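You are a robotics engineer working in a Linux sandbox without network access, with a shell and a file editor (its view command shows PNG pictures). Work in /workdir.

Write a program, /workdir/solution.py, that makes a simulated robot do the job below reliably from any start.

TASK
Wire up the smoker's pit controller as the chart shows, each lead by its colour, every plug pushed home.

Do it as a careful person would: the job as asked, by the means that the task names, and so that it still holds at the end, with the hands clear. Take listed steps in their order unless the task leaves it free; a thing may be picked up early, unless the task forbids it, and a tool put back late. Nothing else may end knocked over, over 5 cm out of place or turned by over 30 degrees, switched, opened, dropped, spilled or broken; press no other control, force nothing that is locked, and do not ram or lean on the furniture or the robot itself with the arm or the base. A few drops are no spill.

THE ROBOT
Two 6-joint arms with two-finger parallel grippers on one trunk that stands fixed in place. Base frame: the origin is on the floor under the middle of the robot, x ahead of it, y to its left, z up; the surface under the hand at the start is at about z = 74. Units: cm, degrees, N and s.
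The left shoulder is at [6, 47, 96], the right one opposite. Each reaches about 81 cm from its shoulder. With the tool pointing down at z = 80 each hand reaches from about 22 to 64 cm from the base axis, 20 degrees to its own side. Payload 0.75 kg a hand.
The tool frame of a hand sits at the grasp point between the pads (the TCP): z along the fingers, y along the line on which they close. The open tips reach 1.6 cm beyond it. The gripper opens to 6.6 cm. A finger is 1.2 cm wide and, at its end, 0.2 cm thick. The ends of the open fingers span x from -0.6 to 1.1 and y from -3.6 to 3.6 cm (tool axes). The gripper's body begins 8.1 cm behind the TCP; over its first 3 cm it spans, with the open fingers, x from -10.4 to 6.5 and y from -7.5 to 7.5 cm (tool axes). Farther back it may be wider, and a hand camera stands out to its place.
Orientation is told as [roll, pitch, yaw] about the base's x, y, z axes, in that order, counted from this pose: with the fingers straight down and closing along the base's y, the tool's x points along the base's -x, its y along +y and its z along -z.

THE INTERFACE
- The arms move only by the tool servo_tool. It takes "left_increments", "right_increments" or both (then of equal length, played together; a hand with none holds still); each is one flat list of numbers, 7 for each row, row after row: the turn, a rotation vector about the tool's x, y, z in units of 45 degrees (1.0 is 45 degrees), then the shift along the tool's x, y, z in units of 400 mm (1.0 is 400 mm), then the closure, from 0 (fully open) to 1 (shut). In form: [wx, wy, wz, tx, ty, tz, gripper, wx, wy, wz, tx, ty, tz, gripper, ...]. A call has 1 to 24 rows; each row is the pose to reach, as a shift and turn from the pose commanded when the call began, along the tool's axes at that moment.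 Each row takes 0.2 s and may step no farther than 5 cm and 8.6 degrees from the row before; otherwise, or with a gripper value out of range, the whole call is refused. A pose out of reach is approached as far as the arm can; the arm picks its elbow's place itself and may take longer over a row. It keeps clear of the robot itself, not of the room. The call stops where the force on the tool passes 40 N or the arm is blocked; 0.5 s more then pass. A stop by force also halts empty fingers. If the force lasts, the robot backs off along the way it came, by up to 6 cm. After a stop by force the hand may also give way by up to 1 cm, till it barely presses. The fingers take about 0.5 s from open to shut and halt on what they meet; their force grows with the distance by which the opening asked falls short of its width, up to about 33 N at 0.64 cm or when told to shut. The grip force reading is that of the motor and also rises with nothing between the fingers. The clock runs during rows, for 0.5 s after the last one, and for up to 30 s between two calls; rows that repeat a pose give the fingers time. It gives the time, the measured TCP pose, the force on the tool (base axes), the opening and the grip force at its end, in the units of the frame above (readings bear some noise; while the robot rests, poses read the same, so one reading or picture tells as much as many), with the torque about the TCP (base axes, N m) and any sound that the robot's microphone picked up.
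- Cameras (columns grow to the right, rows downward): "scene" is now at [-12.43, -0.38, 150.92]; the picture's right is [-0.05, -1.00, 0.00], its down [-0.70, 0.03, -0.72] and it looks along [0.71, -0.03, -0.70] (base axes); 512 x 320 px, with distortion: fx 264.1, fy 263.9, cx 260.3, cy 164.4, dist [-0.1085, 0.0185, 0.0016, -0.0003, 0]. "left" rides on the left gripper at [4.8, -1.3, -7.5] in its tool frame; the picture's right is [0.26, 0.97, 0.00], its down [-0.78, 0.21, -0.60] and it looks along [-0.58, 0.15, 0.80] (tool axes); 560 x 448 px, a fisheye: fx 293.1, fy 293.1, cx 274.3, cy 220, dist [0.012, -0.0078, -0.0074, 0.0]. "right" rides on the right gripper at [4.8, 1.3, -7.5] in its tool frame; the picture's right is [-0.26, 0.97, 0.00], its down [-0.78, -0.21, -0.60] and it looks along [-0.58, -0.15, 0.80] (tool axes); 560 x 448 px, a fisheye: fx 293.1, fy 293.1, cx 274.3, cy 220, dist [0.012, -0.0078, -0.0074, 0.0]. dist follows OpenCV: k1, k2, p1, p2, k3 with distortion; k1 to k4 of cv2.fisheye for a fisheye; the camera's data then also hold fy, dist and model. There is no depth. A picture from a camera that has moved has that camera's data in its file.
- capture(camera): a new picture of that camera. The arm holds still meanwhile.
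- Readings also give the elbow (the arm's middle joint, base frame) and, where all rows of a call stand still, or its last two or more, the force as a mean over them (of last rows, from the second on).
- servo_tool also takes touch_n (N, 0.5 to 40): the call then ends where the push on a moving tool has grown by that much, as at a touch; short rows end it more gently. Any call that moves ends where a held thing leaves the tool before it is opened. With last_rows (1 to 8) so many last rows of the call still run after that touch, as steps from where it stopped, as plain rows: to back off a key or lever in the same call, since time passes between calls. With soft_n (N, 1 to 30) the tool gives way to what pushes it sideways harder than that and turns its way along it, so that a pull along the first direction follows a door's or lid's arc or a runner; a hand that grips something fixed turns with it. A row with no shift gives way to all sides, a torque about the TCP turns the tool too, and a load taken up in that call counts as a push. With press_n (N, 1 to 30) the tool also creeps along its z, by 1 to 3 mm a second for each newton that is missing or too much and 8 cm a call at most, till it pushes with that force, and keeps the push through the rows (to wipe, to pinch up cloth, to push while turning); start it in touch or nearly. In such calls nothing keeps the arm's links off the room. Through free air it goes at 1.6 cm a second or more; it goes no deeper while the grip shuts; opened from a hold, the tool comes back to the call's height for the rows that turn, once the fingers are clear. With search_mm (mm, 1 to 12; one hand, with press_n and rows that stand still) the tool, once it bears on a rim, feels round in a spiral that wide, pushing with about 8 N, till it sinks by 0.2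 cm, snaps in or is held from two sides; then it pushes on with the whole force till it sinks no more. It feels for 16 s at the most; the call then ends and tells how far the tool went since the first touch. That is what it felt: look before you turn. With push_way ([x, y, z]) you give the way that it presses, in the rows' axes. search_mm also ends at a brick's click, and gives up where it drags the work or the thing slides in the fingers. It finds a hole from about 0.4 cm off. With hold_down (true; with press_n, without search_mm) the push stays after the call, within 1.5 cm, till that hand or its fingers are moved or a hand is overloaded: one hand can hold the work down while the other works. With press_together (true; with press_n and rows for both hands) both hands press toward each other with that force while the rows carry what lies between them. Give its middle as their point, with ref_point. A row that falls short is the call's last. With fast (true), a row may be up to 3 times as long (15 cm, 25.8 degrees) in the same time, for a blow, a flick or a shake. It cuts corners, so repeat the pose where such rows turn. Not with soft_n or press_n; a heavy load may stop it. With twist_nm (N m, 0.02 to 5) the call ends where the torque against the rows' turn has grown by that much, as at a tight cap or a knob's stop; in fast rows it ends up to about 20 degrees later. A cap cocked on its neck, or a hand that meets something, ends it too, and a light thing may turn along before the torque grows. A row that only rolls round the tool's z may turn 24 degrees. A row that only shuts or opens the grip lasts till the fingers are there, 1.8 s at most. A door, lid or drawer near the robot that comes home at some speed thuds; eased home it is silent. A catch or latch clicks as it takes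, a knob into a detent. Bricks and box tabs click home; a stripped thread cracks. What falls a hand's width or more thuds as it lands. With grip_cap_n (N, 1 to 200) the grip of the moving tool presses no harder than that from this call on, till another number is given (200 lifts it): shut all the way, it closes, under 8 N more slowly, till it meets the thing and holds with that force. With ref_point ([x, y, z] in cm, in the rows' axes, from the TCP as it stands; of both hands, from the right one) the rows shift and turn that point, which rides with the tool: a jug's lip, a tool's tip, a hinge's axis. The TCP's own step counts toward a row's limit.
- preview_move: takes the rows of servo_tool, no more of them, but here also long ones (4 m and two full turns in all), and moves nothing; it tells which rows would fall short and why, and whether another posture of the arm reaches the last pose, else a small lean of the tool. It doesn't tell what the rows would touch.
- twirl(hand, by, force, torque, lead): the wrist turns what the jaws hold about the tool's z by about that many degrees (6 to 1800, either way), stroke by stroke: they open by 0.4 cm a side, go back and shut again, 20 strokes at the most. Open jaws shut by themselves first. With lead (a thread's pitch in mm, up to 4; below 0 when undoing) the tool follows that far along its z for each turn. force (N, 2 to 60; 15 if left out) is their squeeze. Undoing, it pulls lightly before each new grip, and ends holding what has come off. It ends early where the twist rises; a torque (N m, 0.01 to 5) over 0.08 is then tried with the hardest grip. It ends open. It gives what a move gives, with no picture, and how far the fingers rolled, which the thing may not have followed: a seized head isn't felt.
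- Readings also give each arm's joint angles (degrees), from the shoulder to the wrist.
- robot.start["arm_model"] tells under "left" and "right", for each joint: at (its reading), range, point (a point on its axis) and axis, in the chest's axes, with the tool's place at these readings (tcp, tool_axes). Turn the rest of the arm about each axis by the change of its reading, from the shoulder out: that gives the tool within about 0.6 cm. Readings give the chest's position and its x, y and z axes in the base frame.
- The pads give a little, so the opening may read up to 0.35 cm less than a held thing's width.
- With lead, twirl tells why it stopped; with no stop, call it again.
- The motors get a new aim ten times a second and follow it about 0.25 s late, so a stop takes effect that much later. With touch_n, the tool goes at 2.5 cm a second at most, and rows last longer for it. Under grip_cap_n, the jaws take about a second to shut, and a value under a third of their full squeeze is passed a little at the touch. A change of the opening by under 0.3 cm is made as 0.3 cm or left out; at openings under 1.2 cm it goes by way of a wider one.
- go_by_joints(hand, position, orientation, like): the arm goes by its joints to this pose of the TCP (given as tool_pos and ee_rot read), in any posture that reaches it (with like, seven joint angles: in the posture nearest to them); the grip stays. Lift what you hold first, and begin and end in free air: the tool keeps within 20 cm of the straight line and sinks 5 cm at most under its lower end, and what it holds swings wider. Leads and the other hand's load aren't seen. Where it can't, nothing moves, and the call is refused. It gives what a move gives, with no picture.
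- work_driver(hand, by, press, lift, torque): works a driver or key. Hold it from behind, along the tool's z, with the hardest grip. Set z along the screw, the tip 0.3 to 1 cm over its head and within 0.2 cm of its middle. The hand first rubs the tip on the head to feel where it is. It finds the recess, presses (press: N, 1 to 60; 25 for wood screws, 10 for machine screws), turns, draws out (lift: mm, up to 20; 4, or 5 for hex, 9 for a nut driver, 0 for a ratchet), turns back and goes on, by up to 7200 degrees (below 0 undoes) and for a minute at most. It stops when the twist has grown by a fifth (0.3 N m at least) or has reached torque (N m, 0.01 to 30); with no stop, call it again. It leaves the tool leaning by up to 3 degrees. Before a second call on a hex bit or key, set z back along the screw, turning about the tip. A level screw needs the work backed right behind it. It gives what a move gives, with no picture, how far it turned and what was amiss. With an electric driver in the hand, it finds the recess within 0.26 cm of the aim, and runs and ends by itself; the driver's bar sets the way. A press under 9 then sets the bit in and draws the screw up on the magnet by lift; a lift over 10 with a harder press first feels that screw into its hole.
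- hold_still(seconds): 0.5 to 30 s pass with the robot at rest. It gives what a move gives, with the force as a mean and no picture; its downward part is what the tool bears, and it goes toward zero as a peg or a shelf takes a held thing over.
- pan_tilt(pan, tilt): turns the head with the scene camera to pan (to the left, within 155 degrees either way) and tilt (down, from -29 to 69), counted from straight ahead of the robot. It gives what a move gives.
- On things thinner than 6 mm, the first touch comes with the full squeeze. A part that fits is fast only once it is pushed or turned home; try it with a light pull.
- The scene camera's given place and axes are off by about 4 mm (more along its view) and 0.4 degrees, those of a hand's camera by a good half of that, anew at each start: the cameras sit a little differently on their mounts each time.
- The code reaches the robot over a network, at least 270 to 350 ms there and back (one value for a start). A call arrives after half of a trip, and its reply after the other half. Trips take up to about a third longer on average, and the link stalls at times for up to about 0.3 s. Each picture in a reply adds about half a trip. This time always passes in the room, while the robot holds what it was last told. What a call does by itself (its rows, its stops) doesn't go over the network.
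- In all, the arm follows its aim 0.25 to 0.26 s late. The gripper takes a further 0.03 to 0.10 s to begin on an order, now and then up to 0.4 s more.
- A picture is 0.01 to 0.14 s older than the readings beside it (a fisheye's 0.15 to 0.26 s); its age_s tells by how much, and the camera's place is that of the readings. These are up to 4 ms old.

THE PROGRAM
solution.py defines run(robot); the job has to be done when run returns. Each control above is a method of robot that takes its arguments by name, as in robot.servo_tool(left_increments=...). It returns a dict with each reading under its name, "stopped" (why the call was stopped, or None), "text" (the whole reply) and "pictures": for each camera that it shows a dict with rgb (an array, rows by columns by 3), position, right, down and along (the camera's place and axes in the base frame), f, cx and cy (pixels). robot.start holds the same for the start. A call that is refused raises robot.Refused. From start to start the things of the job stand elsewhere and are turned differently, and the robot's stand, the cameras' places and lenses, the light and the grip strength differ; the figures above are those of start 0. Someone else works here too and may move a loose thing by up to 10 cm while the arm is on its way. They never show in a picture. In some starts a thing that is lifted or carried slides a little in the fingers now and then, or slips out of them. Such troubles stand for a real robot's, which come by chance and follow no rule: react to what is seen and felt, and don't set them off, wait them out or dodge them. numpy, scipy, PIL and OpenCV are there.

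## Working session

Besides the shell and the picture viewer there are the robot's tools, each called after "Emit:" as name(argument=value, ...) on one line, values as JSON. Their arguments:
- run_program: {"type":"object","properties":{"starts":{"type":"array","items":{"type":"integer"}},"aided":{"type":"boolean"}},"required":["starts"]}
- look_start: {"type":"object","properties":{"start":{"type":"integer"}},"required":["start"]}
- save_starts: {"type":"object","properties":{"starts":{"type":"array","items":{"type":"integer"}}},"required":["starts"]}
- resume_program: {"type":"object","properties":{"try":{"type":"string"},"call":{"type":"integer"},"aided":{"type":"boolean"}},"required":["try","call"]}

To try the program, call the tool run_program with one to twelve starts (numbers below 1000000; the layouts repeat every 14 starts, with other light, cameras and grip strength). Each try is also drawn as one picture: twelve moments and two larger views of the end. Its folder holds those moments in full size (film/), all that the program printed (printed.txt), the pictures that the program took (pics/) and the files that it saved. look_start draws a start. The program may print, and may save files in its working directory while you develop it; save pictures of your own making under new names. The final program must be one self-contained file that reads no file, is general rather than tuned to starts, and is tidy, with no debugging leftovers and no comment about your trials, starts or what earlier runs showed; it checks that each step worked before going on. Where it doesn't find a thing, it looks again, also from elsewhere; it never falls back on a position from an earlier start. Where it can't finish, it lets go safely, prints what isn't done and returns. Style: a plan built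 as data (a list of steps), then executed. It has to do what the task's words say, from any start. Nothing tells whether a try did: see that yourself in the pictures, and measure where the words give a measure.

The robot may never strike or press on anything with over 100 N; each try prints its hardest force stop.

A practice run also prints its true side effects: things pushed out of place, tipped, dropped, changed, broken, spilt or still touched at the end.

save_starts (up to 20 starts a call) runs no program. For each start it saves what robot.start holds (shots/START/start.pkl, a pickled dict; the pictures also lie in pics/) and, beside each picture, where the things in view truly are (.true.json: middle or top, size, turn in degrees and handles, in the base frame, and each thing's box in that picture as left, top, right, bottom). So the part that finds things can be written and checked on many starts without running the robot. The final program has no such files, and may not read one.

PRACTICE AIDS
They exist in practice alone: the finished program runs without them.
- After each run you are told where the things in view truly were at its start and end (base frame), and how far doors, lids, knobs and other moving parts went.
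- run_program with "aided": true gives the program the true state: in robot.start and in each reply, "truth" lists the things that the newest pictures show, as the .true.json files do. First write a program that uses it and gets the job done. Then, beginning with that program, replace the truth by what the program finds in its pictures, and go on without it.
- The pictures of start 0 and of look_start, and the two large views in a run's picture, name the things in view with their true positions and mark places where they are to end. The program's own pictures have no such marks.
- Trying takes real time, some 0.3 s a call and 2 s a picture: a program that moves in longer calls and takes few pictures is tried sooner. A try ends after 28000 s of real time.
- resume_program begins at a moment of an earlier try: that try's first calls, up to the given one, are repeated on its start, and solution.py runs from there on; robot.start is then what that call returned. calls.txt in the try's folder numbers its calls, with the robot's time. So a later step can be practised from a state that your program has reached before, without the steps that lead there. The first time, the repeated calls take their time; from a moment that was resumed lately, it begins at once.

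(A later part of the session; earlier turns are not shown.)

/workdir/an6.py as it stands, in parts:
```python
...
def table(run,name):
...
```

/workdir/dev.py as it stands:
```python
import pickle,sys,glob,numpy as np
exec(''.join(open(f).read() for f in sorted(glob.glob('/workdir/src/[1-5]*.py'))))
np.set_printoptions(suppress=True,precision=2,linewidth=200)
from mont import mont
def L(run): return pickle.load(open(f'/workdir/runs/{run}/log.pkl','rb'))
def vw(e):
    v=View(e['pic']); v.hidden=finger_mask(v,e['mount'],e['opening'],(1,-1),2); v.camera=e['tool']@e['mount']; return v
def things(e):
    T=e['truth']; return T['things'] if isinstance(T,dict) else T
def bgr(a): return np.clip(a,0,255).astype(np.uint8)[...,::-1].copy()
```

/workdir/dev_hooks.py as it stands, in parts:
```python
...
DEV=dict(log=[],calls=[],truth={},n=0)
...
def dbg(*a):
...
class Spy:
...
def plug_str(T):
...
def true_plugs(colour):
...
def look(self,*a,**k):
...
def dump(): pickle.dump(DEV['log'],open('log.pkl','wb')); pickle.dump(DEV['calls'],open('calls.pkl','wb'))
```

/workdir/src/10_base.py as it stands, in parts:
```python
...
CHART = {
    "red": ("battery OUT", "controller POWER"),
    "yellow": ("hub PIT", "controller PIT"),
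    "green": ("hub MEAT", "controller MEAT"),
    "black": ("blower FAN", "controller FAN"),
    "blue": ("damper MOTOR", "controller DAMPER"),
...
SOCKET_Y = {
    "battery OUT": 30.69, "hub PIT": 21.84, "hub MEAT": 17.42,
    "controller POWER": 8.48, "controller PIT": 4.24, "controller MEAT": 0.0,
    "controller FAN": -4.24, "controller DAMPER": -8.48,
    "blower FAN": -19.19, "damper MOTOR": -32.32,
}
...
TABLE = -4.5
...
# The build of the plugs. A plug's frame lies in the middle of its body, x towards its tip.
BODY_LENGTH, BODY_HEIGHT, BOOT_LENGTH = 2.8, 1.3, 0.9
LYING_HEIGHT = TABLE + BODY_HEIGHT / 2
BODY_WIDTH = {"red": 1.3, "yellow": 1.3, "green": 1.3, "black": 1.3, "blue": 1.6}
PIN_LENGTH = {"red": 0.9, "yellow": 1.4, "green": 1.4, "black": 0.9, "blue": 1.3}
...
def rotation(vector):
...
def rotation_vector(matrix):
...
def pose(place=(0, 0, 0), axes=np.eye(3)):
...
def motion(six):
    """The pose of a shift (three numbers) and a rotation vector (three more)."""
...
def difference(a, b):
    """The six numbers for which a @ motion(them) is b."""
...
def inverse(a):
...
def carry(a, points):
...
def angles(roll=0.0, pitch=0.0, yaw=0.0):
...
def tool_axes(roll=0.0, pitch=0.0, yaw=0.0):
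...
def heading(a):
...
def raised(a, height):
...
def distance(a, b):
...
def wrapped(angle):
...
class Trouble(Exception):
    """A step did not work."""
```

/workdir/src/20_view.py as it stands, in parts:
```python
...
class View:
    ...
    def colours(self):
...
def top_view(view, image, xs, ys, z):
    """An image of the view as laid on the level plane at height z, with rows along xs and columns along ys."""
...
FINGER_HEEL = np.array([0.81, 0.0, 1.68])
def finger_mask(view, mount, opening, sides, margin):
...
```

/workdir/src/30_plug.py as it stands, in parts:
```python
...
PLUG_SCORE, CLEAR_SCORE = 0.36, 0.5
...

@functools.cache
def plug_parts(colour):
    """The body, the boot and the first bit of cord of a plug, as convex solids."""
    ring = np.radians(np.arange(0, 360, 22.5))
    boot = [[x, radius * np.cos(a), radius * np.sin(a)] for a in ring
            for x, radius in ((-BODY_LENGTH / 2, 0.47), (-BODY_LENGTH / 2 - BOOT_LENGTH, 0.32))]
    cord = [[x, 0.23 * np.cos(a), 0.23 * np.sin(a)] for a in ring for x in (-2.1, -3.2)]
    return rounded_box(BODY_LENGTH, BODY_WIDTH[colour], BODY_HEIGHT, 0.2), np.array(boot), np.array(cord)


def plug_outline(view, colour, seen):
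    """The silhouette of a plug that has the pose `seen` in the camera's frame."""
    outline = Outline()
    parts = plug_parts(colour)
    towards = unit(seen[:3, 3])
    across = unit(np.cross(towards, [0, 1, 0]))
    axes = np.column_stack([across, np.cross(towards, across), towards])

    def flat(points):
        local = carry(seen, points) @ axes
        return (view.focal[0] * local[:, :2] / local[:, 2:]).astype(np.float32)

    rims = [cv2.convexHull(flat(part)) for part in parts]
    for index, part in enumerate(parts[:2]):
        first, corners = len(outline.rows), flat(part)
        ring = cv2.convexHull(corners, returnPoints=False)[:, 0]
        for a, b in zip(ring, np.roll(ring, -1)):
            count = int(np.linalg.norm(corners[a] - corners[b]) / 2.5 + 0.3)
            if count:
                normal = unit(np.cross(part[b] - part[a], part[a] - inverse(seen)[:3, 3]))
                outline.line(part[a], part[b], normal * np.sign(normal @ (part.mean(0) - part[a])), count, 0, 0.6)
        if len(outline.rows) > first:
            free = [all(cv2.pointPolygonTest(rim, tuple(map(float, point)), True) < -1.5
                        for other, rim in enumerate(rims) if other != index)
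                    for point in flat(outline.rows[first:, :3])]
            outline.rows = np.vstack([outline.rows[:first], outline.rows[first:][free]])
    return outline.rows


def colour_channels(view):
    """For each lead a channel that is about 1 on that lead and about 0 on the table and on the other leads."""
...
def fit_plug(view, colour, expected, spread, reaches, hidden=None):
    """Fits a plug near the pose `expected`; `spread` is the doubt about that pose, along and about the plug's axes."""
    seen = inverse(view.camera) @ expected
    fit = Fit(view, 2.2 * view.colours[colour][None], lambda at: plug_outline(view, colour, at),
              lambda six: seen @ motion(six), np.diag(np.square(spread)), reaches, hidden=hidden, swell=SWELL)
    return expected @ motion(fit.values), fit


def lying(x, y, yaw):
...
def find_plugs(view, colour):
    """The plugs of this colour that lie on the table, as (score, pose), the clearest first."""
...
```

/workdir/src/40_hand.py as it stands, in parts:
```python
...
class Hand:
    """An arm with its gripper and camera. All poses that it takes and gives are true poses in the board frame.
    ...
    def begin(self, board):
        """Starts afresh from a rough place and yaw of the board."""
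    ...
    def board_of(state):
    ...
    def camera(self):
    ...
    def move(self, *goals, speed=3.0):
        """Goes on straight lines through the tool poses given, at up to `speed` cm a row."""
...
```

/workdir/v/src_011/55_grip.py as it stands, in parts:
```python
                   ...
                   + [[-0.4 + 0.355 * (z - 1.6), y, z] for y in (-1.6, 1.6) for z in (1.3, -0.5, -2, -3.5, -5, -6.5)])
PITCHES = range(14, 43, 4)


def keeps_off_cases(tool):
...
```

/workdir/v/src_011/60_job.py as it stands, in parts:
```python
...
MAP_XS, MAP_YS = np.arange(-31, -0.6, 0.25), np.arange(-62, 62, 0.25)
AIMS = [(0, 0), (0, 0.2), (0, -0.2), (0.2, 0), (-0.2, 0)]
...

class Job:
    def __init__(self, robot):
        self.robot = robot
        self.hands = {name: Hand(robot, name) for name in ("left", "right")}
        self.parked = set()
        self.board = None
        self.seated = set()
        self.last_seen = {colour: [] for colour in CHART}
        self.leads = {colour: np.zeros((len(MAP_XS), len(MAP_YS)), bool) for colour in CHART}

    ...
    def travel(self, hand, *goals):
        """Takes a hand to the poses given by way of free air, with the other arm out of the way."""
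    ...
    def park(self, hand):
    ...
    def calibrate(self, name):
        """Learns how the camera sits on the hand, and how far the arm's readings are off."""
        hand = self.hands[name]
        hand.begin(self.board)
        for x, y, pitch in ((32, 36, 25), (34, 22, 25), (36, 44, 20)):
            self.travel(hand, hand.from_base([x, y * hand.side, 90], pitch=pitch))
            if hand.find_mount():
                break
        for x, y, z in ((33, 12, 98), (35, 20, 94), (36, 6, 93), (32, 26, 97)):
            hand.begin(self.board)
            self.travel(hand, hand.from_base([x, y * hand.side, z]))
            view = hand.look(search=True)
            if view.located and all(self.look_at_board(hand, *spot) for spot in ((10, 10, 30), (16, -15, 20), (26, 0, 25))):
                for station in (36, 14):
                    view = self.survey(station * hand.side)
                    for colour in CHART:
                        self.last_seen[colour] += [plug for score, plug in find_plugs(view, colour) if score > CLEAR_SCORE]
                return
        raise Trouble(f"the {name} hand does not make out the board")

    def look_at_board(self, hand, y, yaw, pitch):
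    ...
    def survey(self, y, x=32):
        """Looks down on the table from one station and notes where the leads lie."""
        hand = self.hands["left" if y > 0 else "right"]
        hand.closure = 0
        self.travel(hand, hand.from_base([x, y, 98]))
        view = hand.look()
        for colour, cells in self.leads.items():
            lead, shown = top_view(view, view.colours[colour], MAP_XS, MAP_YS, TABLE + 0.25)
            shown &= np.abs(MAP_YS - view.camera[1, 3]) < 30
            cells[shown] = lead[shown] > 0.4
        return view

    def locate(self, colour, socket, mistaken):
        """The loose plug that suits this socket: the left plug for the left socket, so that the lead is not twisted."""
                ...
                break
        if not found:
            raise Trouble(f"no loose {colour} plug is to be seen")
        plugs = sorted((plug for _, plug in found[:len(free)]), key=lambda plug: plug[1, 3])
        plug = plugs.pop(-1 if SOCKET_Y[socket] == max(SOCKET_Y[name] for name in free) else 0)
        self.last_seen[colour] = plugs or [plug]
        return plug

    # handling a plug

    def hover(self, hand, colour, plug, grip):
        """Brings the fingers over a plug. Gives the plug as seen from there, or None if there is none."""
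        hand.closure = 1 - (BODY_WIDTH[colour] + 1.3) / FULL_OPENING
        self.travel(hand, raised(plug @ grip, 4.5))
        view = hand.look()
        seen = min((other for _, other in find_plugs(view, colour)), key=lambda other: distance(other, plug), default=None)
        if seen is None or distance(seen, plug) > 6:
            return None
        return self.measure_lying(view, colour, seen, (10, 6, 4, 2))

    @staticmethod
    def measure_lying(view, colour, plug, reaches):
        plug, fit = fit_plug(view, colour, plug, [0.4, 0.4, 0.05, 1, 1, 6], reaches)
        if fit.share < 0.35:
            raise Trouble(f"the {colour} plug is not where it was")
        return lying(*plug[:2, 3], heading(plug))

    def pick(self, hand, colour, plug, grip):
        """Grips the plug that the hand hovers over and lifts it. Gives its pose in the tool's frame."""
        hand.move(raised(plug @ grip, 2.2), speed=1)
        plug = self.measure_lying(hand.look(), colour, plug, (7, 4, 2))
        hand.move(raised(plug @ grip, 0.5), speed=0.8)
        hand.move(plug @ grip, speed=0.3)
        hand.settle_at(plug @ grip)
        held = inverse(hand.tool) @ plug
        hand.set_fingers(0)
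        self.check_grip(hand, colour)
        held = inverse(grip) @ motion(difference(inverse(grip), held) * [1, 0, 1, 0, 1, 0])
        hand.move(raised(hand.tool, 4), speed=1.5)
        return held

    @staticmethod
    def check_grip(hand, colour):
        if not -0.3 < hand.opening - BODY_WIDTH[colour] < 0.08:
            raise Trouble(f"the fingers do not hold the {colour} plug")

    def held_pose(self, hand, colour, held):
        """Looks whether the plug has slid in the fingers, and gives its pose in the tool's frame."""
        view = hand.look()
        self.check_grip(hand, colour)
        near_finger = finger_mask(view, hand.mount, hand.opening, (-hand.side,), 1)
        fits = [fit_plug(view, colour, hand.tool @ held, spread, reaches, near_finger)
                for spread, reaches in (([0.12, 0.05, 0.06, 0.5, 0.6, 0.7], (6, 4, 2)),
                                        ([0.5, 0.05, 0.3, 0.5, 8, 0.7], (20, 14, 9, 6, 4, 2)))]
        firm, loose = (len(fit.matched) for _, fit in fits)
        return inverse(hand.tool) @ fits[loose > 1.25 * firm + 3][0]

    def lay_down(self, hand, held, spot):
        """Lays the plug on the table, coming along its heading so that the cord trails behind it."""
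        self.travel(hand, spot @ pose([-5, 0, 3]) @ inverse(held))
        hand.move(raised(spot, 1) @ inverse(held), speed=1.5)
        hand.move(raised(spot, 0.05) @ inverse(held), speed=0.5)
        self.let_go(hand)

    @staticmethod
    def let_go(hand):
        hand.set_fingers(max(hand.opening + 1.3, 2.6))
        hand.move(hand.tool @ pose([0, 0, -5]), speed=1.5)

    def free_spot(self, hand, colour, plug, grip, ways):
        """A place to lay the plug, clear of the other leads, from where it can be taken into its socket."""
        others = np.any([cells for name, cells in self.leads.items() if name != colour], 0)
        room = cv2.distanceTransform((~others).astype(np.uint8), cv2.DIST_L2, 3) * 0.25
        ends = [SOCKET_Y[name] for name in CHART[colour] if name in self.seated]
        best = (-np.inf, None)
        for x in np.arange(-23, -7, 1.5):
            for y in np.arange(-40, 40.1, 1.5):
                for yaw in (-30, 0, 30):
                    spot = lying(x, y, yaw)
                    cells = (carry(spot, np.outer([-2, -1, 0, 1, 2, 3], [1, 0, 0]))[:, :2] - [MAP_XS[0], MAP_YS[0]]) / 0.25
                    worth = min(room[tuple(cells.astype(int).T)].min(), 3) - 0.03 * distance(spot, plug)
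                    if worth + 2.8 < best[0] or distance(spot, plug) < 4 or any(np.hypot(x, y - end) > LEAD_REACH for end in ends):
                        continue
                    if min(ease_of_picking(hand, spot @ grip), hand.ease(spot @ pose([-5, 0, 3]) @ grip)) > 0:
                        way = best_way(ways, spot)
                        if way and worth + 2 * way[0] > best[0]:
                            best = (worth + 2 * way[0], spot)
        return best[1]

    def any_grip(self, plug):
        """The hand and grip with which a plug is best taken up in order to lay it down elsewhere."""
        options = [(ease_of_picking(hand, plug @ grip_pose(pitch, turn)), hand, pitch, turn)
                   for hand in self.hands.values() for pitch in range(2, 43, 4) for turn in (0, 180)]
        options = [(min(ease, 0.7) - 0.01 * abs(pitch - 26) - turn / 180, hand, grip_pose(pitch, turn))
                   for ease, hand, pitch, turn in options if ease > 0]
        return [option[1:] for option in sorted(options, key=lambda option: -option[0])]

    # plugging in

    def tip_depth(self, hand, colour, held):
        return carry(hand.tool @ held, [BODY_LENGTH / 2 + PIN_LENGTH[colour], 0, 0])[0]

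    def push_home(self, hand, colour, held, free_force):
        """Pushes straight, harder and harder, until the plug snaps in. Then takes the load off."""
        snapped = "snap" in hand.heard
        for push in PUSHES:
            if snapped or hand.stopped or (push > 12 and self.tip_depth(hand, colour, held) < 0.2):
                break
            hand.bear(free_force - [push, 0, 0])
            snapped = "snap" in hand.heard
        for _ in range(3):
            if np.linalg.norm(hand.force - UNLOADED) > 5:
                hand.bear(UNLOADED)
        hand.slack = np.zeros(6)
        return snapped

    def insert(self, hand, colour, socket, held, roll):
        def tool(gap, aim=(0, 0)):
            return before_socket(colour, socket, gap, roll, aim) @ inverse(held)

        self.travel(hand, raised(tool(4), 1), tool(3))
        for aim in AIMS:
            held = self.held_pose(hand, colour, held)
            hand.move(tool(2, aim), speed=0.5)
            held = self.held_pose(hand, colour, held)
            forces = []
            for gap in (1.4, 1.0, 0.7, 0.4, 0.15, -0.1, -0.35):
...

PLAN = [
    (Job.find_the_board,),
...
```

View /workdir/v/m.png

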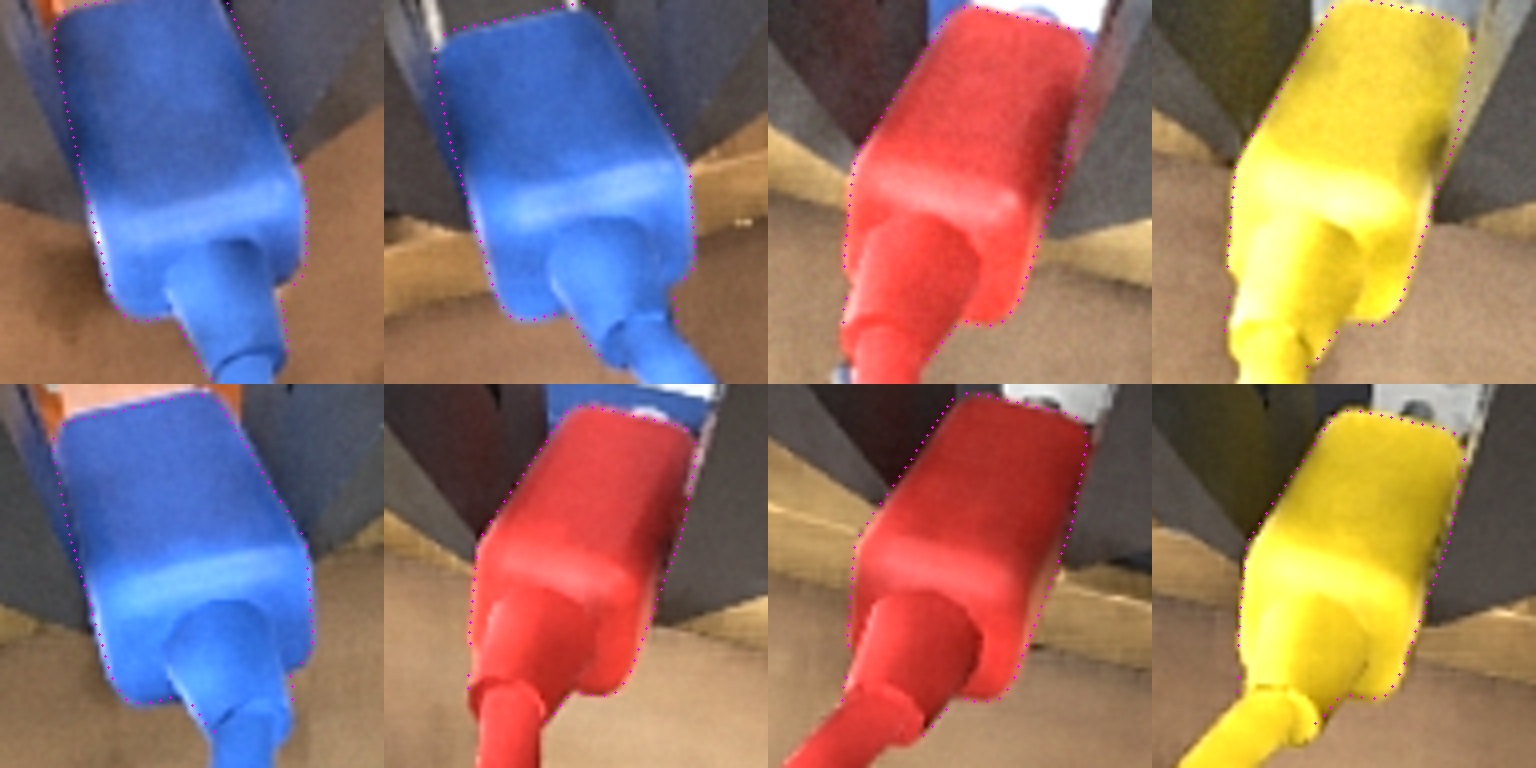

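```bash
cd /workdir; sed -i 's/BODY_HEIGHT, 0.2), np.array(boot)/BODY_HEIGHT, BODY_ROUNDING), np.array(boot)/' src/30_plug.py; sed -i 's/^BODY_LENGTH, BODY_HEIGHT, BOOT_LENGTH = 2.8, 1.3, 0.9/BODY_LENGTH, BODY_HEIGHT, BODY_ROUNDING, BOOT_LENGTH = 2.8, 1.3, 0.2, 0.9/' src/10_base.py
cat > an12.py <<'E'
import dev
from dev import *
D=[]
for run in ('011_start2','011_start7'):
  for e in L(run):
    F=e.get('fits',[])
    if len(F)!=2: continue
    c,P,X=F[0]; v=vw(e); side=1 if e['hand']=='left' else -1
    held=inverse(e['tool'])@X; held[1,3]=0; held[:3,:3]=rotation([0,rotation_vector(held[:3,:3]@np.diag([-1.,1,-1]))[1],0])@np.diag([-1.,1,-1]); X=e['tool']@held
    near=finger_mask(v,e['mount'],e['opening'],(-side,),1)
    T=min([t for t in things(e) if t['name']==c+' plug'],key=lambda t:np.linalg.norm(t['centre']-carry(Hand.board_of(e['state']),X[:3,3])))
    D.append((run,e,c,v,X,near,T))
print(len(D))
for r,H in ((0.2,1.3),(0.25,1.3),(0.3,1.3),(0.35,1.3),(0.25,1.2)):
  for sw in (0.01,0.5):
    dev.BODY_ROUNDING=r;dev.BODY_HEIGHT=H;dev.SWELL=sw;plug_parts.cache_clear();R=[]
    for run,e,c,v,X,near,T in D:
        p,f=fit_plug(v,c,X,[0.3, 0.05, 0.2, 0.5, 5, 0.7],(9,6,4,2,2),near)
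        R.append([np.degrees(-np.arcsin(p[2,0]))+T['tilt']-90,wrapped(heading(p)+e['state'][3]-T['yaw']-90),f.values[1]*(1 if e['hand']=='left' else -1),f.values[0],f.values[2],f.swell,f.share,c=='blue'])
    R=np.array(R);print(r,H,sw,'mean',R.mean(0),'std',R.std(0),'blue pitch %.1f other %.1f'%(R[R[:,-1]>0,0].mean(),R[R[:,-1]==0,0].mean()))
E
python3 an12.py
```

```text
50
0.2 1.3 0.01 mean [ 1.69 -0.41  0.04 -0.06  0.03  0.    0.89  0.44] std [1.74 0.75 0.02 0.11 0.08 0.   0.1  0.5 ] blue pitch 2.5 other 1.1
0.2 1.3 0.5 mean [ 1.62 -0.42  0.04 -0.08  0.04  0.09  0.9   0.44] std [1.68 0.77 0.02 0.09 0.06 0.22 0.11 0.5 ] blue pitch 2.3 other 1.0
0.25 1.3 0.01 mean [ 1.51 -0.38  0.02 -0.17  0.1  -0.    0.88  0.44] std [1.74 0.69 0.02 0.11 0.08 0.   0.1  0.5 ] blue pitch 2.1 other 1.1
0.25 1.3 0.5 mean [ 1.49 -0.39  0.02 -0.17  0.1   0.    0.89  0.44] std [1.73 0.72 0.02 0.09 0.06 0.2  0.1  0.5 ] blue pitch 2.0 other 1.1
0.3 1.3 0.01 mean [ 0.9  -0.39  0.02 -0.25  0.15 -0.    0.85  0.44] std [1.71 0.72 0.02 0.12 0.08 0.   0.1  0.5 ] blue pitch 1.5 other 0.4
0.3 1.3 0.5 mean [ 0.82 -0.41  0.02 -0.23  0.14 -0.06  0.85  0.44] std [1.63 0.71 0.02 0.09 0.07 0.2  0.09 0.5 ] blue pitch 1.5 other 0.3
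0.35 1.3 0.01 mean [ 0.18 -0.32  0.01 -0.34  0.21 -0.    0.79  0.44] std [1.93 0.7  0.03 0.12 0.08 0.   0.08 0.5 ] blue pitch 1.0 other -0.4
0.35 1.3 0.5 mean [ 0.31 -0.3   0.02 -0.29  0.18 -0.18  0.79  0.44] std [2.02 0.7  0.02 0.09 0.06 0.19 0.09 0.5 ] blue pitch 1.2 other -0.4
0.25 1.2 0.01 mean [ 0.36 -0.47  0.02 -0.2   0.14 -0.    0.84  0.44] std [1.94 0.73 0.02 0.11 0.08 0.   0.07 0.5 ] blue pitch 1.5 other -0.6
0.25 1.2 0.5 mean [ 0.33 -0.47  0.02 -0.19  0.14 -0.04  0.83  0.44] std [1.93 0.74 0.02 0.08 0.06 0.2  0.08 0.5 ] blue pitch 1.5 other -0.6
```

```bash
cd /workdir; sed -i 's/= 2.8, 1.3, 0.2, 0.9/= 2.8, 1.3, 0.25, 0.9/' src/10_base.py; sed -i 's/, swell=SWELL)/, swell=0.5)/; /^SWELL = /d' src/30_plug.py
python3 - <<'E'
s=open('src/55_grip.py').read()
a=s.index("@functools.cache\ndef grip_pose"); 
s=s[:a]+'''@functools.cache
def grip_pose(pitch, turn=0, along=0.0, height=0.4):
    """The tool's pose in the frame of a lying plug: its fingers lean back by `pitch` and end `height` over the table."""
    axes = tool_axes(pitch=-pitch)
    heel = np.array([-0.35, 0, height - BODY_HEIGHT / 2])
    return pose([along, 0, 0], angles(yaw=turn)) @ pose(heel - axes @ FINGER_HEEL, axes)


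def tip_of(colour):
    return np.array([BODY_LENGTH / 2 + PIN_LENGTH[colour], 0, 0])


def before_socket(colour, socket, gap, offset=(0, 0)):
    """The pose of a plug whose tip is `gap` short of the socket's plate."""
    return pose([-gap, SOCKET_Y[socket] + offset[0], offset[1]] - tip_of(colour))


def in_socket(colour, socket):
    return before_socket(colour, socket, -PIN_LENGTH[colour])


def ease_of_picking(hand, tool):
    return min(hand.ease(tool), hand.ease(raised(tool, HOVER))) if keeps_off_cases(tool) else -9


def ease_of_plugging(hand, colour, socket, grip):
    home = in_socket(colour, socket) @ grip
    return min(hand.ease(home), hand.ease(before_socket(colour, socket, 4) @ grip)) if keeps_off_cases(home) else -9


def ways_into(hands, colour, socket):
    """The (ease, hand, pitch) with which a plug can be brought into this socket."""
    ways = [(ease_of_plugging(hand, colour, socket, grip_pose(pitch)), hand, pitch) for hand in hands for pitch in PITCHES]
    return [(ease - 0.02 * abs(pitch - 30), hand, pitch) for ease, hand, pitch in ways if ease > 0]


def best_way(ways, plug):
    """Of the ways into a socket, the best one that can also pick this plug up, or None."""
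    rated = [(ease_of_picking(way[1], plug @ grip_pose(way[2])), way) for way in ways]
    return max(((min(pick, 0.6) + min(way[0], 0.6) + 0.1 * (pick + way[0]), *way[1:]) for pick, way in rated if pick > 0),
               key=lambda way: way[0], default=None)
'''
s=s.replace("PITCHES = range(14, 43, 4)\n","PITCHES = range(14, 43, 4)\nHOVER = 4.5\n")
open('src/55_grip.py','w').write(s)

s=open('src/60_job.py').read()
head=s[:s.index("    # handling a plug")]
head=head[:head.index("AIMS = ")]+'''AIMS = [(0, 0), (0, -0.12), (0, 0.12), (0.15, 0), (-0.15, 0)]
PUSHES = (8, 14, 19, 24, 29, 36)
# Where along a plug and how high over the table it is gripped after a grip has failed.
OTHER_GRIPS = [(0.0, 0.4), (0.4, 0.7), (-0.6, 0.7), (-1.4, 0.35)]
LEAD_REACH = 37


'''+head[head.index("class Job:"):]
head=head.replace("""        self.parked = set()
""","""        self.parked, self.ready = set(), []
""")
head=head.replace("""        hand = self.hands[name]
        hand.begin(self.board)
""","""        if self.board is None:
            raise Trouble(f"the {name} hand has no board to go by")
        hand = self.hands[name]
        hand.begin(self.board)
""")
head=head.replace("""                        self.last_seen[colour] += [plug for score, plug in find_plugs(view, colour) if score > CLEAR_SCORE]
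                return
""","""                        self.last_seen[colour] += [plug for score, plug in find_plugs(view, colour) if score > CLEAR_SCORE]
                self.ready.append(hand)
                return
""")
head=head.replace("""        view = hand.look()
        for colour, cells in self.leads.items():
            lead, shown = top_view(view, view.colours[colour], MAP_XS, MAP_YS, TABLE + 0.25)
            shown &= np.abs(MAP_YS - view.camera[1, 3]) < 30
            cells[shown] = lead[shown] > 0.4
        return view
""","""        view = hand.look()
        for colour, cells in self.leads.items():
            lead, shown = top_view(view, view.colours[colour], MAP_XS, MAP_YS, TABLE + 0.25)
            shown &= np.abs(MAP_YS - view.camera[1, 3]) < 30
            cells[shown] = lead[shown] > 0.4
        return view
""")
body='''    # handling a plug

    def hover(self, hand, colour, plug, grip):
        """Brings the shut fingers over a plug. Gives the plug as seen from there, or None if there is none."""
        hand.closure = 1
        self.travel(hand, raised(plug @ grip, HOVER))
        view = hand.look()
        seen = min((other for _, other in find_plugs(view, colour)), key=lambda other: distance(other, plug), default=None)
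        if seen is None or distance(seen, plug) > 6:
            return None
        return self.measure_lying(view, colour, seen, (10, 6, 4, 2))

    @staticmethod
    def measure_lying(view, colour, plug, reaches):
        fitted, fit = fit_plug(view, colour, plug, [0.4, 0.4, 0.05, 1, 1, 6], reaches)
        return lying(*fitted[:2, 3], heading(fitted)) if fit.share > 0.3 else plug

    def pick(self, hand, colour, plug, grip):
        """Lifts the plug that the hand hovers over. The fingers open only just above it, so as to part other cords."""
        hand.move(raised(plug @ grip, 3.2), raised(plug @ grip, 2.4), speed=1)
        plug = self.measure_lying(hand.look(), colour, plug, (7, 4, 2))
        hand.creep(raised(plug @ grip, 1.7), raised(plug @ grip, 1.15))
        hand.set_fingers(BODY_WIDTH[colour] + 1.1)
        hand.creep(raised(plug @ grip, 0.55), plug @ grip)
        held = inverse(hand.tool) @ plug
        hand.set_fingers(0)
        if hand.stopped or hand.opening < 0.4:
            raise Trouble(f"the fingers missed the {colour} plug")
        hand.held = inverse(grip) @ motion(difference(inverse(grip), held) * [1, 0, 1, 0, 1, 0])

    @staticmethod
    def lift(hand, plug):
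        hand.move(plug @ pose([-1.5, 0, 4]) @ inverse(plug) @ hand.tool, speed=1.5)

    @staticmethod
    def check_grip(hand, colour):
        if not -0.25 < hand.opening - BODY_WIDTH[colour] < 0.05:
            raise Trouble(f"the fingers do not hold the {colour} plug alone")

    def watch_plug(self, hand, colour):
        """Looks how the plug sits in the fingers, in which it may have slid. Gives its pose in the tool's frame."""
        view = hand.look()
        self.check_grip(hand, colour)
        near_finger = finger_mask(view, hand.mount, hand.opening, (-hand.side,), 1)
        expected = hand.tool @ hand.held
        firm, fit = fit_plug(view, colour, expected, [0.2, 0.05, 0.12, 0.5, 2, 0.7], (9, 6, 4, 2), near_finger)
        loose, other = fit_plug(view, colour, expected, [0.6, 0.05, 0.4, 0.5, 10, 0.7], (20, 14, 9, 6, 4, 2), near_finger)
        if len(other.matched) > 1.2 * len(fit.matched) + 3:
            hand.held = inverse(hand.tool) @ loose
            return hand.held
        return inverse(hand.tool) @ firm

    def lay_down(self, hand, spot, grip):
        """Lays the plug on the table, coming along its heading so that the cord trails behind it."""
        self.travel(hand, spot @ pose([-5, 0, 3]) @ grip)
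        hand.move(raised(spot, 1.2) @ grip, speed=1.5)
        hand.creep(raised(spot, 0.2) @ grip)
        self.let_go(hand)

    @staticmethod
    def let_go(hand):
        hand.set_fingers(max(hand.opening + 1.2, 2.4))
        hand.held = None
        hand.move(hand.tool @ pose([0, 0, -5]), speed=1.5)

    def free_spot(self, hand, colour, plug, grip, ways):
        """A place to lay the plug, clear of the other leads, from where it can be taken into its socket."""
        far = np.hypot(MAP_XS[:, None] - plug[0, 3], MAP_YS - plug[1, 3]) > 9
        others = np.any([cells & (far | (name != colour)) for name, cells in self.leads.items()], 0)
        room = cv2.distanceTransform((~others).astype(np.uint8), cv2.DIST_L2, 3) * 0.25
        ends = [SOCKET_Y[name] for name in CHART[colour] if name in self.seated]
        best = (-np.inf, None)
        for x in np.arange(-23, -7, 1.5):
            for y in np.arange(-40, 40.1, 1.5):
                for yaw in (-30, 0, 30):
                    spot = lying(x, y, yaw)
                    cells = (carry(spot, np.outer([-2, -1, 0, 1, 2, 3], [1, 0, 0]))[:, :2] - [MAP_XS[0], MAP_YS[0]]) / 0.25
                    worth = min(room[tuple(cells.astype(int).T)].min(), 3) - 0.03 * distance(spot, plug)
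                    if worth + 2.8 < best[0] or distance(spot, plug) < 4 or any(np.hypot(x, y - end) > LEAD_REACH for end in ends):
                        continue
                    if min(ease_of_picking(hand, spot @ grip), hand.ease(spot @ pose([-5, 0, 3]) @ grip)) > 0:
                        way = best_way(ways, spot)
                        if way and worth + 2 * way[0] > best[0]:
                            best = (worth + 2 * way[0], spot)
        return best[1]

    def way_to_shift(self, colour, plug, ways, *style):
        """The hand and grip with which a plug is best taken up, and the spot where it is then laid down."""
        options = [(ease_of_picking(hand, plug @ grip_pose(pitch, turn, *style)), hand, pitch, turn)
                   for hand in self.ready for pitch in range(2, 43, 4) for turn in (0, 180)]
        options.sort(key=lambda option: 0.01 * abs(option[2] - 26) + option[3] / 180 - min(option[0], 0.7))
        for ease, hand, pitch, turn in options:
            if ease > 0:
                grip = grip_pose(pitch, turn, *style)
                spot = self.free_spot(hand, colour, plug, grip, ways)
                if spot is not None:
                    return hand, grip, spot
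        raise Trouble(f"the {colour} plug is out of reach")

    def fetch(self, colour, socket, ways):
        """Takes up the plug for a socket. One that lies awkwardly is first laid elsewhere. Gives the hand and its grip."""
        plug, mistaken, failures = None, [], 0
        for _ in range(10):
            plug = self.locate(colour, socket, mistaken) if plug is None else plug
            way = None if failures else best_way(ways, plug)
            if way:
                hand, grip, spot = way[1], grip_pose(way[2]), None
            else:
                hand, grip, spot = self.way_to_shift(colour, plug, ways, *OTHER_GRIPS[failures % len(OTHER_GRIPS)])
            expected, plug = plug, self.hover(hand, colour, plug, grip)
            if plug is None:
                mistaken.append(expected)
                continue
            if ease_of_picking(hand, plug @ grip) < -0.2 or abs(wrapped(heading(plug) - heading(expected))) > 45:
                continue
            try:
                self.pick(hand, colour, plug, grip)
                if way:
                    self.check_grip(hand, colour)
                self.lift(hand, plug)
                if way:
                    return hand, grip
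                self.lay_down(hand, spot, grip)
                plug, failures = spot, 0
            except Trouble as trouble:
                print(f"{trouble}; trying again")
                self.let_go(hand)
                plug, failures = None, failures + 1
        raise Trouble(f"the {colour} plug could not be picked up")

    # plugging in

    def draw_free(self, hand, colour, socket, grip):
        """Draws a lead out to the side if it lies across a plugged one that is too far off to stay hooked with it."""
        if any(name in self.seated for name in CHART[colour]):
            return
        for other, ends in CHART.items():
            apart = sum(SOCKET_Y[name] for name in CHART[colour]) - sum(SOCKET_Y[name] for name in ends)
            near = cv2.dilate(self.leads[other].astype(np.uint8), np.ones((11, 11), np.uint8))
            if self.seated.issuperset(ends) and apart * hand.side > 70 and (near & self.leads[colour]).sum() > 3:
                self.travel(hand, pose([-16, 30 * hand.side, 14]) @ grip)
                hand.move(pose([-16, 52 * hand.side, 14]) @ grip, speed=1.2)

    def push_home(self, hand, colour, held):
        """Pushes the plug harder and harder, wiggling it a little, until it snaps in. Then takes the load off."""
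        middle, last = held[:3, 3], 0
        for push in PUSHES:
            if "snap" in hand.sounds or (last > 10 and carry(hand.tool @ held, tip_of(colour))[0] < 0.4):
                break
            ramp = np.linspace(last, push, 4)[1:]
            sway = [(5 * np.sin(turn), 5 * np.cos(turn)) for turn in np.radians(np.arange(0, 360, 45))]
            hand.lean(middle, [(force, 0, 0) for force in ramp] + [(push, *side) for side in sway] + [(push, 0, 0)] * 2)
            last = push
        hand.lean(middle, [(0.5 * last, 0, 0)] * (not hand.stopped) + [(-2, 0, 0)] * 3)
        return "snap" in hand.sounds

    def insert(self, hand, colour, socket):
        def tool(gap, aim=(0, 0)):
            return before_socket(colour, socket, gap, aim) @ inverse(held)

        held = hand.held
        self.travel(hand, raised(tool(4.5), 1), tool(3.2))
        for aim in AIMS:
            hand.creep(tool(2.5, aim))
            held = self.watch_plug(hand, colour)
            if ease_of_plugging(hand, colour, socket, inverse(held)) < -0.5:
                raise Trouble(f"the {colour} plug has turned in the fingers")
            hand.creep(tool(1.8, aim), tool(1.25, aim))
            held = self.watch_plug(hand, colour)
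            hand.sounds.discard("snap")
            hand.creep(*(tool(gap, aim) for gap in (0.85, 0.5, 0.2, -0.35)))
            if self.push_home(hand, colour, held):
                return
            hand.move(pose([-1.5, 0, 0]) @ hand.tool, tool(3.2), speed=0.6)
        raise Trouble(f"the {colour} plug does not go into {socket}")

    @staticmethod
    def gap_at(view, colour, socket):
        """How far a plug of this colour stands out of the socket, or None if none is seen there."""
        home = in_socket(colour, socket)
        plug, fit = fit_plug(view, colour, home, [0.4, 0.03, 0.03, 10, 1, 1], (9, 6, 4, 2))
        return home[0, 3] - plug[0, 3] if fit.share > 0.4 and fit.expected > 15 else None

    def plug_in(self, colour, socket):
        ways = ways_into(self.ready, colour, socket)
        for _ in range(4 if ways else 0):
            hand, grip = self.fetch(colour, socket, ways)
            origin = hand.tool @ hand.held
            try:
                self.draw_free(hand, colour, socket, grip)
                self.insert(hand, colour, socket)
                self.let_go(hand)
                self.seated.add(socket)
                self.gap_at(hand.look(), colour, socket)
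                return
            except Trouble as trouble:
                print(f"{trouble}; trying again")
                spot = self.free_spot(hand, colour, origin, grip, ways) if hand.opening > 0.4 else None
                if spot is None:
                    self.let_go(hand)
                else:
                    self.lay_down(hand, spot, grip)
        raise Trouble(f"the {colour} lead could not be plugged into {socket}")

    def rest(self):
        for hand in self.hands.values():
            self.park(hand)


'''
tail=s[s.index("PLAN = ["):]
open('src/60_job.py','w').write(head+body+tail)
E
cat > dev_job.py <<'E'

def true_near(hand,colour,P,r=4):
    if not DEV['truth']: return None
    B=hand.board_of(hand.state);p=carry(B,P[:3,3]);T=true_plugs(colour)
    if not T: return None
    t=min(T,key=lambda t:np.linalg.norm(t['centre']-p))
    return 'true %s %.0f tilt %s mine %s'%(t['centre'],wrapped(t['yaw']+90),t['tilt']-90,p.round(1).tolist())
def show(a):
    if isinstance(a,Hand): return a.name
    if isinstance(a,np.ndarray) and a.shape==(4,4): return plug_str(a)
    if isinstance(a,(list,tuple)): return '['+' '.join(show(x) for x in a[:4])+']' if len(a)<5 else '[..]'
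    if isinstance(a,View): return 'view'
    if isinstance(a,float): return '%.2f'%a
    return str(a)
def trace(cls,name,args=True):
    f=getattr(cls,name); static=isinstance(cls.__dict__[name],staticmethod)
    def g(*a,**k):
        t0=_time.process_time()
        if args: dbg('#%d t=%.0f %s(%s)'%(DEV['n'],DEV['spy'].t,name,', '.join(show(x) for x in (a if static else a[1:]))))
        try: r=f(*a,**k)
        except Trouble as e: dbg('   !! %s: %s'%(name,e)); raise
        if r is not None and not isinstance(r,View): dbg('   -> %s %s'%(name,show(r)))
        return r
    setattr(cls,name,staticmethod(g) if static else g)
for n in 'calibrate survey locate hover pick lay_down insert plug_in gap_at push_home way_to_shift let_go inspect press_in'.split():
    if hasattr(Job,n): trace(Job,n)
for n in 'free_spot watch_plug'.split(): trace(Job,n,False)
_fp=fit_plug
def fit_plug(view,colour,expected,spread,reaches,hidden=None):
    P,f=_fp(view,colour,expected,spread,reaches,hidden)
    dbg('     fit',colour,f.values,'%d/%d'%(len(f.matched),f.expected),plug_str(P),true_near(DEV['hand'],colour,P))
    DEV['log'][-1].setdefault('fits',[]).append((colour,P,expected))
    return P,f
_read=Hand.read
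def read(self,reply):
    DEV['hand']=self;_read(self,reply);self.torque=np.array(reply[self.name+'_torque'])
Hand.read=read
_lean=Hand.lean
def lean(self,point,forces):
    _lean(self,point,forces);c,held,s=DEV['ins']
    dbg('     #%d lean'%DEV['n'],forces[-1][0],'F',self.force,'T',self.torque,'tip',carry(self.tool@held,tip_of(c))-[0,SOCKET_Y[s],0],self.sounds or '','STOP' if self.stopped else '')
Hand.lean=lean
def creep(self,*goals):
    for goal in goals:
        self.move(goal,speed=0.6);dbg('     #%d creep err'%DEV['n'],carry(self.tool,FINGER_HEEL)-carry(goal,FINGER_HEEL),'F',self.force,'T',self.torque,'trim',self.trim[:3])
Hand.creep=creep
_ph=Job.push_home
def push_home(self,hand,colour,held,*a):
    DEV['ins']=(colour,held,DEV['socket']);return _ph(self,hand,colour,held,*a)
Job.push_home=push_home
_ins=Job.insert
def insert(self,hand,colour,socket,*a):
    DEV['socket']=socket;return _ins(self,hand,colour,socket,*a)
Job.insert=insert
_sf=Hand.set_fingers
def set_fingers(self,o):
    _sf(self,o);dbg('     #%d fingers %.1f -> %.2f'%(DEV['n'],o,self.opening),'F',self.force,'q',self.joints.round())
Hand.set_fingers=set_fingers
PLAN=[(getattr(Job,s[0].__name__),*s[1:]) for s in PLAN]
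_run=run
def run(robot):
    robot=DEV['spy']=Spy(robot)
    try: _run(robot)
    finally:
        dump();dbg('END t=%.0f calls=%d cpu=%.0f'%(robot.t,robot.calls,_time.process_time()))
E
cat > exp5.py <<'E'

# experiment: repeated insertions with different pushes
import random
def strategy(k):
    def push_home(self,hand,colour,held):
        DEV['ins']=(colour,held,DEV['socket']);dbg('STRAT',k,colour,DEV['socket'])
        middle,last=held[:3,3],0
        for push in PUSHES:
            if "snap" in hand.sounds or (last>10 and carry(hand.tool@held,tip_of(colour))[0]<0.4): break
            ramp=[(f,0,0) for f in np.linspace(last,push,4)[1:]]
            if k==0: rows=ramp+[(push,0,0)]*2
            if k==1: rows=ramp+[(push,5*np.sin(t),5*np.cos(t)) for t in np.radians(np.arange(0,360,45))]+[(push,0,0)]*2
            if k==2: rows=ramp+[(push,5*np.sin(t),9+14*np.cos(t+np.pi)) for t in np.radians(np.arange(45,360,45))]+[(push,0,-5),(push,0,0),(push,0,0)]
            hand.lean(middle,rows);last=push
        ok="snap" in hand.sounds
        hand.lean(middle,[(0.5*last,0,0)]*(not hand.stopped)+[(-2,0,0)]*3)
        dbg('RESULT',k,colour,'snap' in hand.sounds,ok,last)
        return "snap" in hand.sounds
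    return push_home
def cycles(job,colour,socket):
    ways=ways_into(job.ready,colour,socket)
    hand,grip=job.fetch(colour,socket,ways)
    ks=[0,1,2];random.Random(str(hand.reading)).shuffle(ks)
    try:
      for i,k in enumerate(ks):
        Job.push_home=strategy(k)
        job.insert(hand,colour,socket)
        if i<2: hand.move(pose([-3.5,0,0])@hand.tool,speed=0.6)
    finally: job.let_go(hand)
    job.seated.add(socket);job.gap_at(hand.look(),colour,socket)
PLAN=PLAN[:3]+[(cycles,'blue','controller DAMPER'),(cycles,'red','controller POWER'),(cycles,'yellow','controller PIT')]
E
./build.sh dev_hooks.py dev_job.py exp5.py
```

```text
(no output)
```

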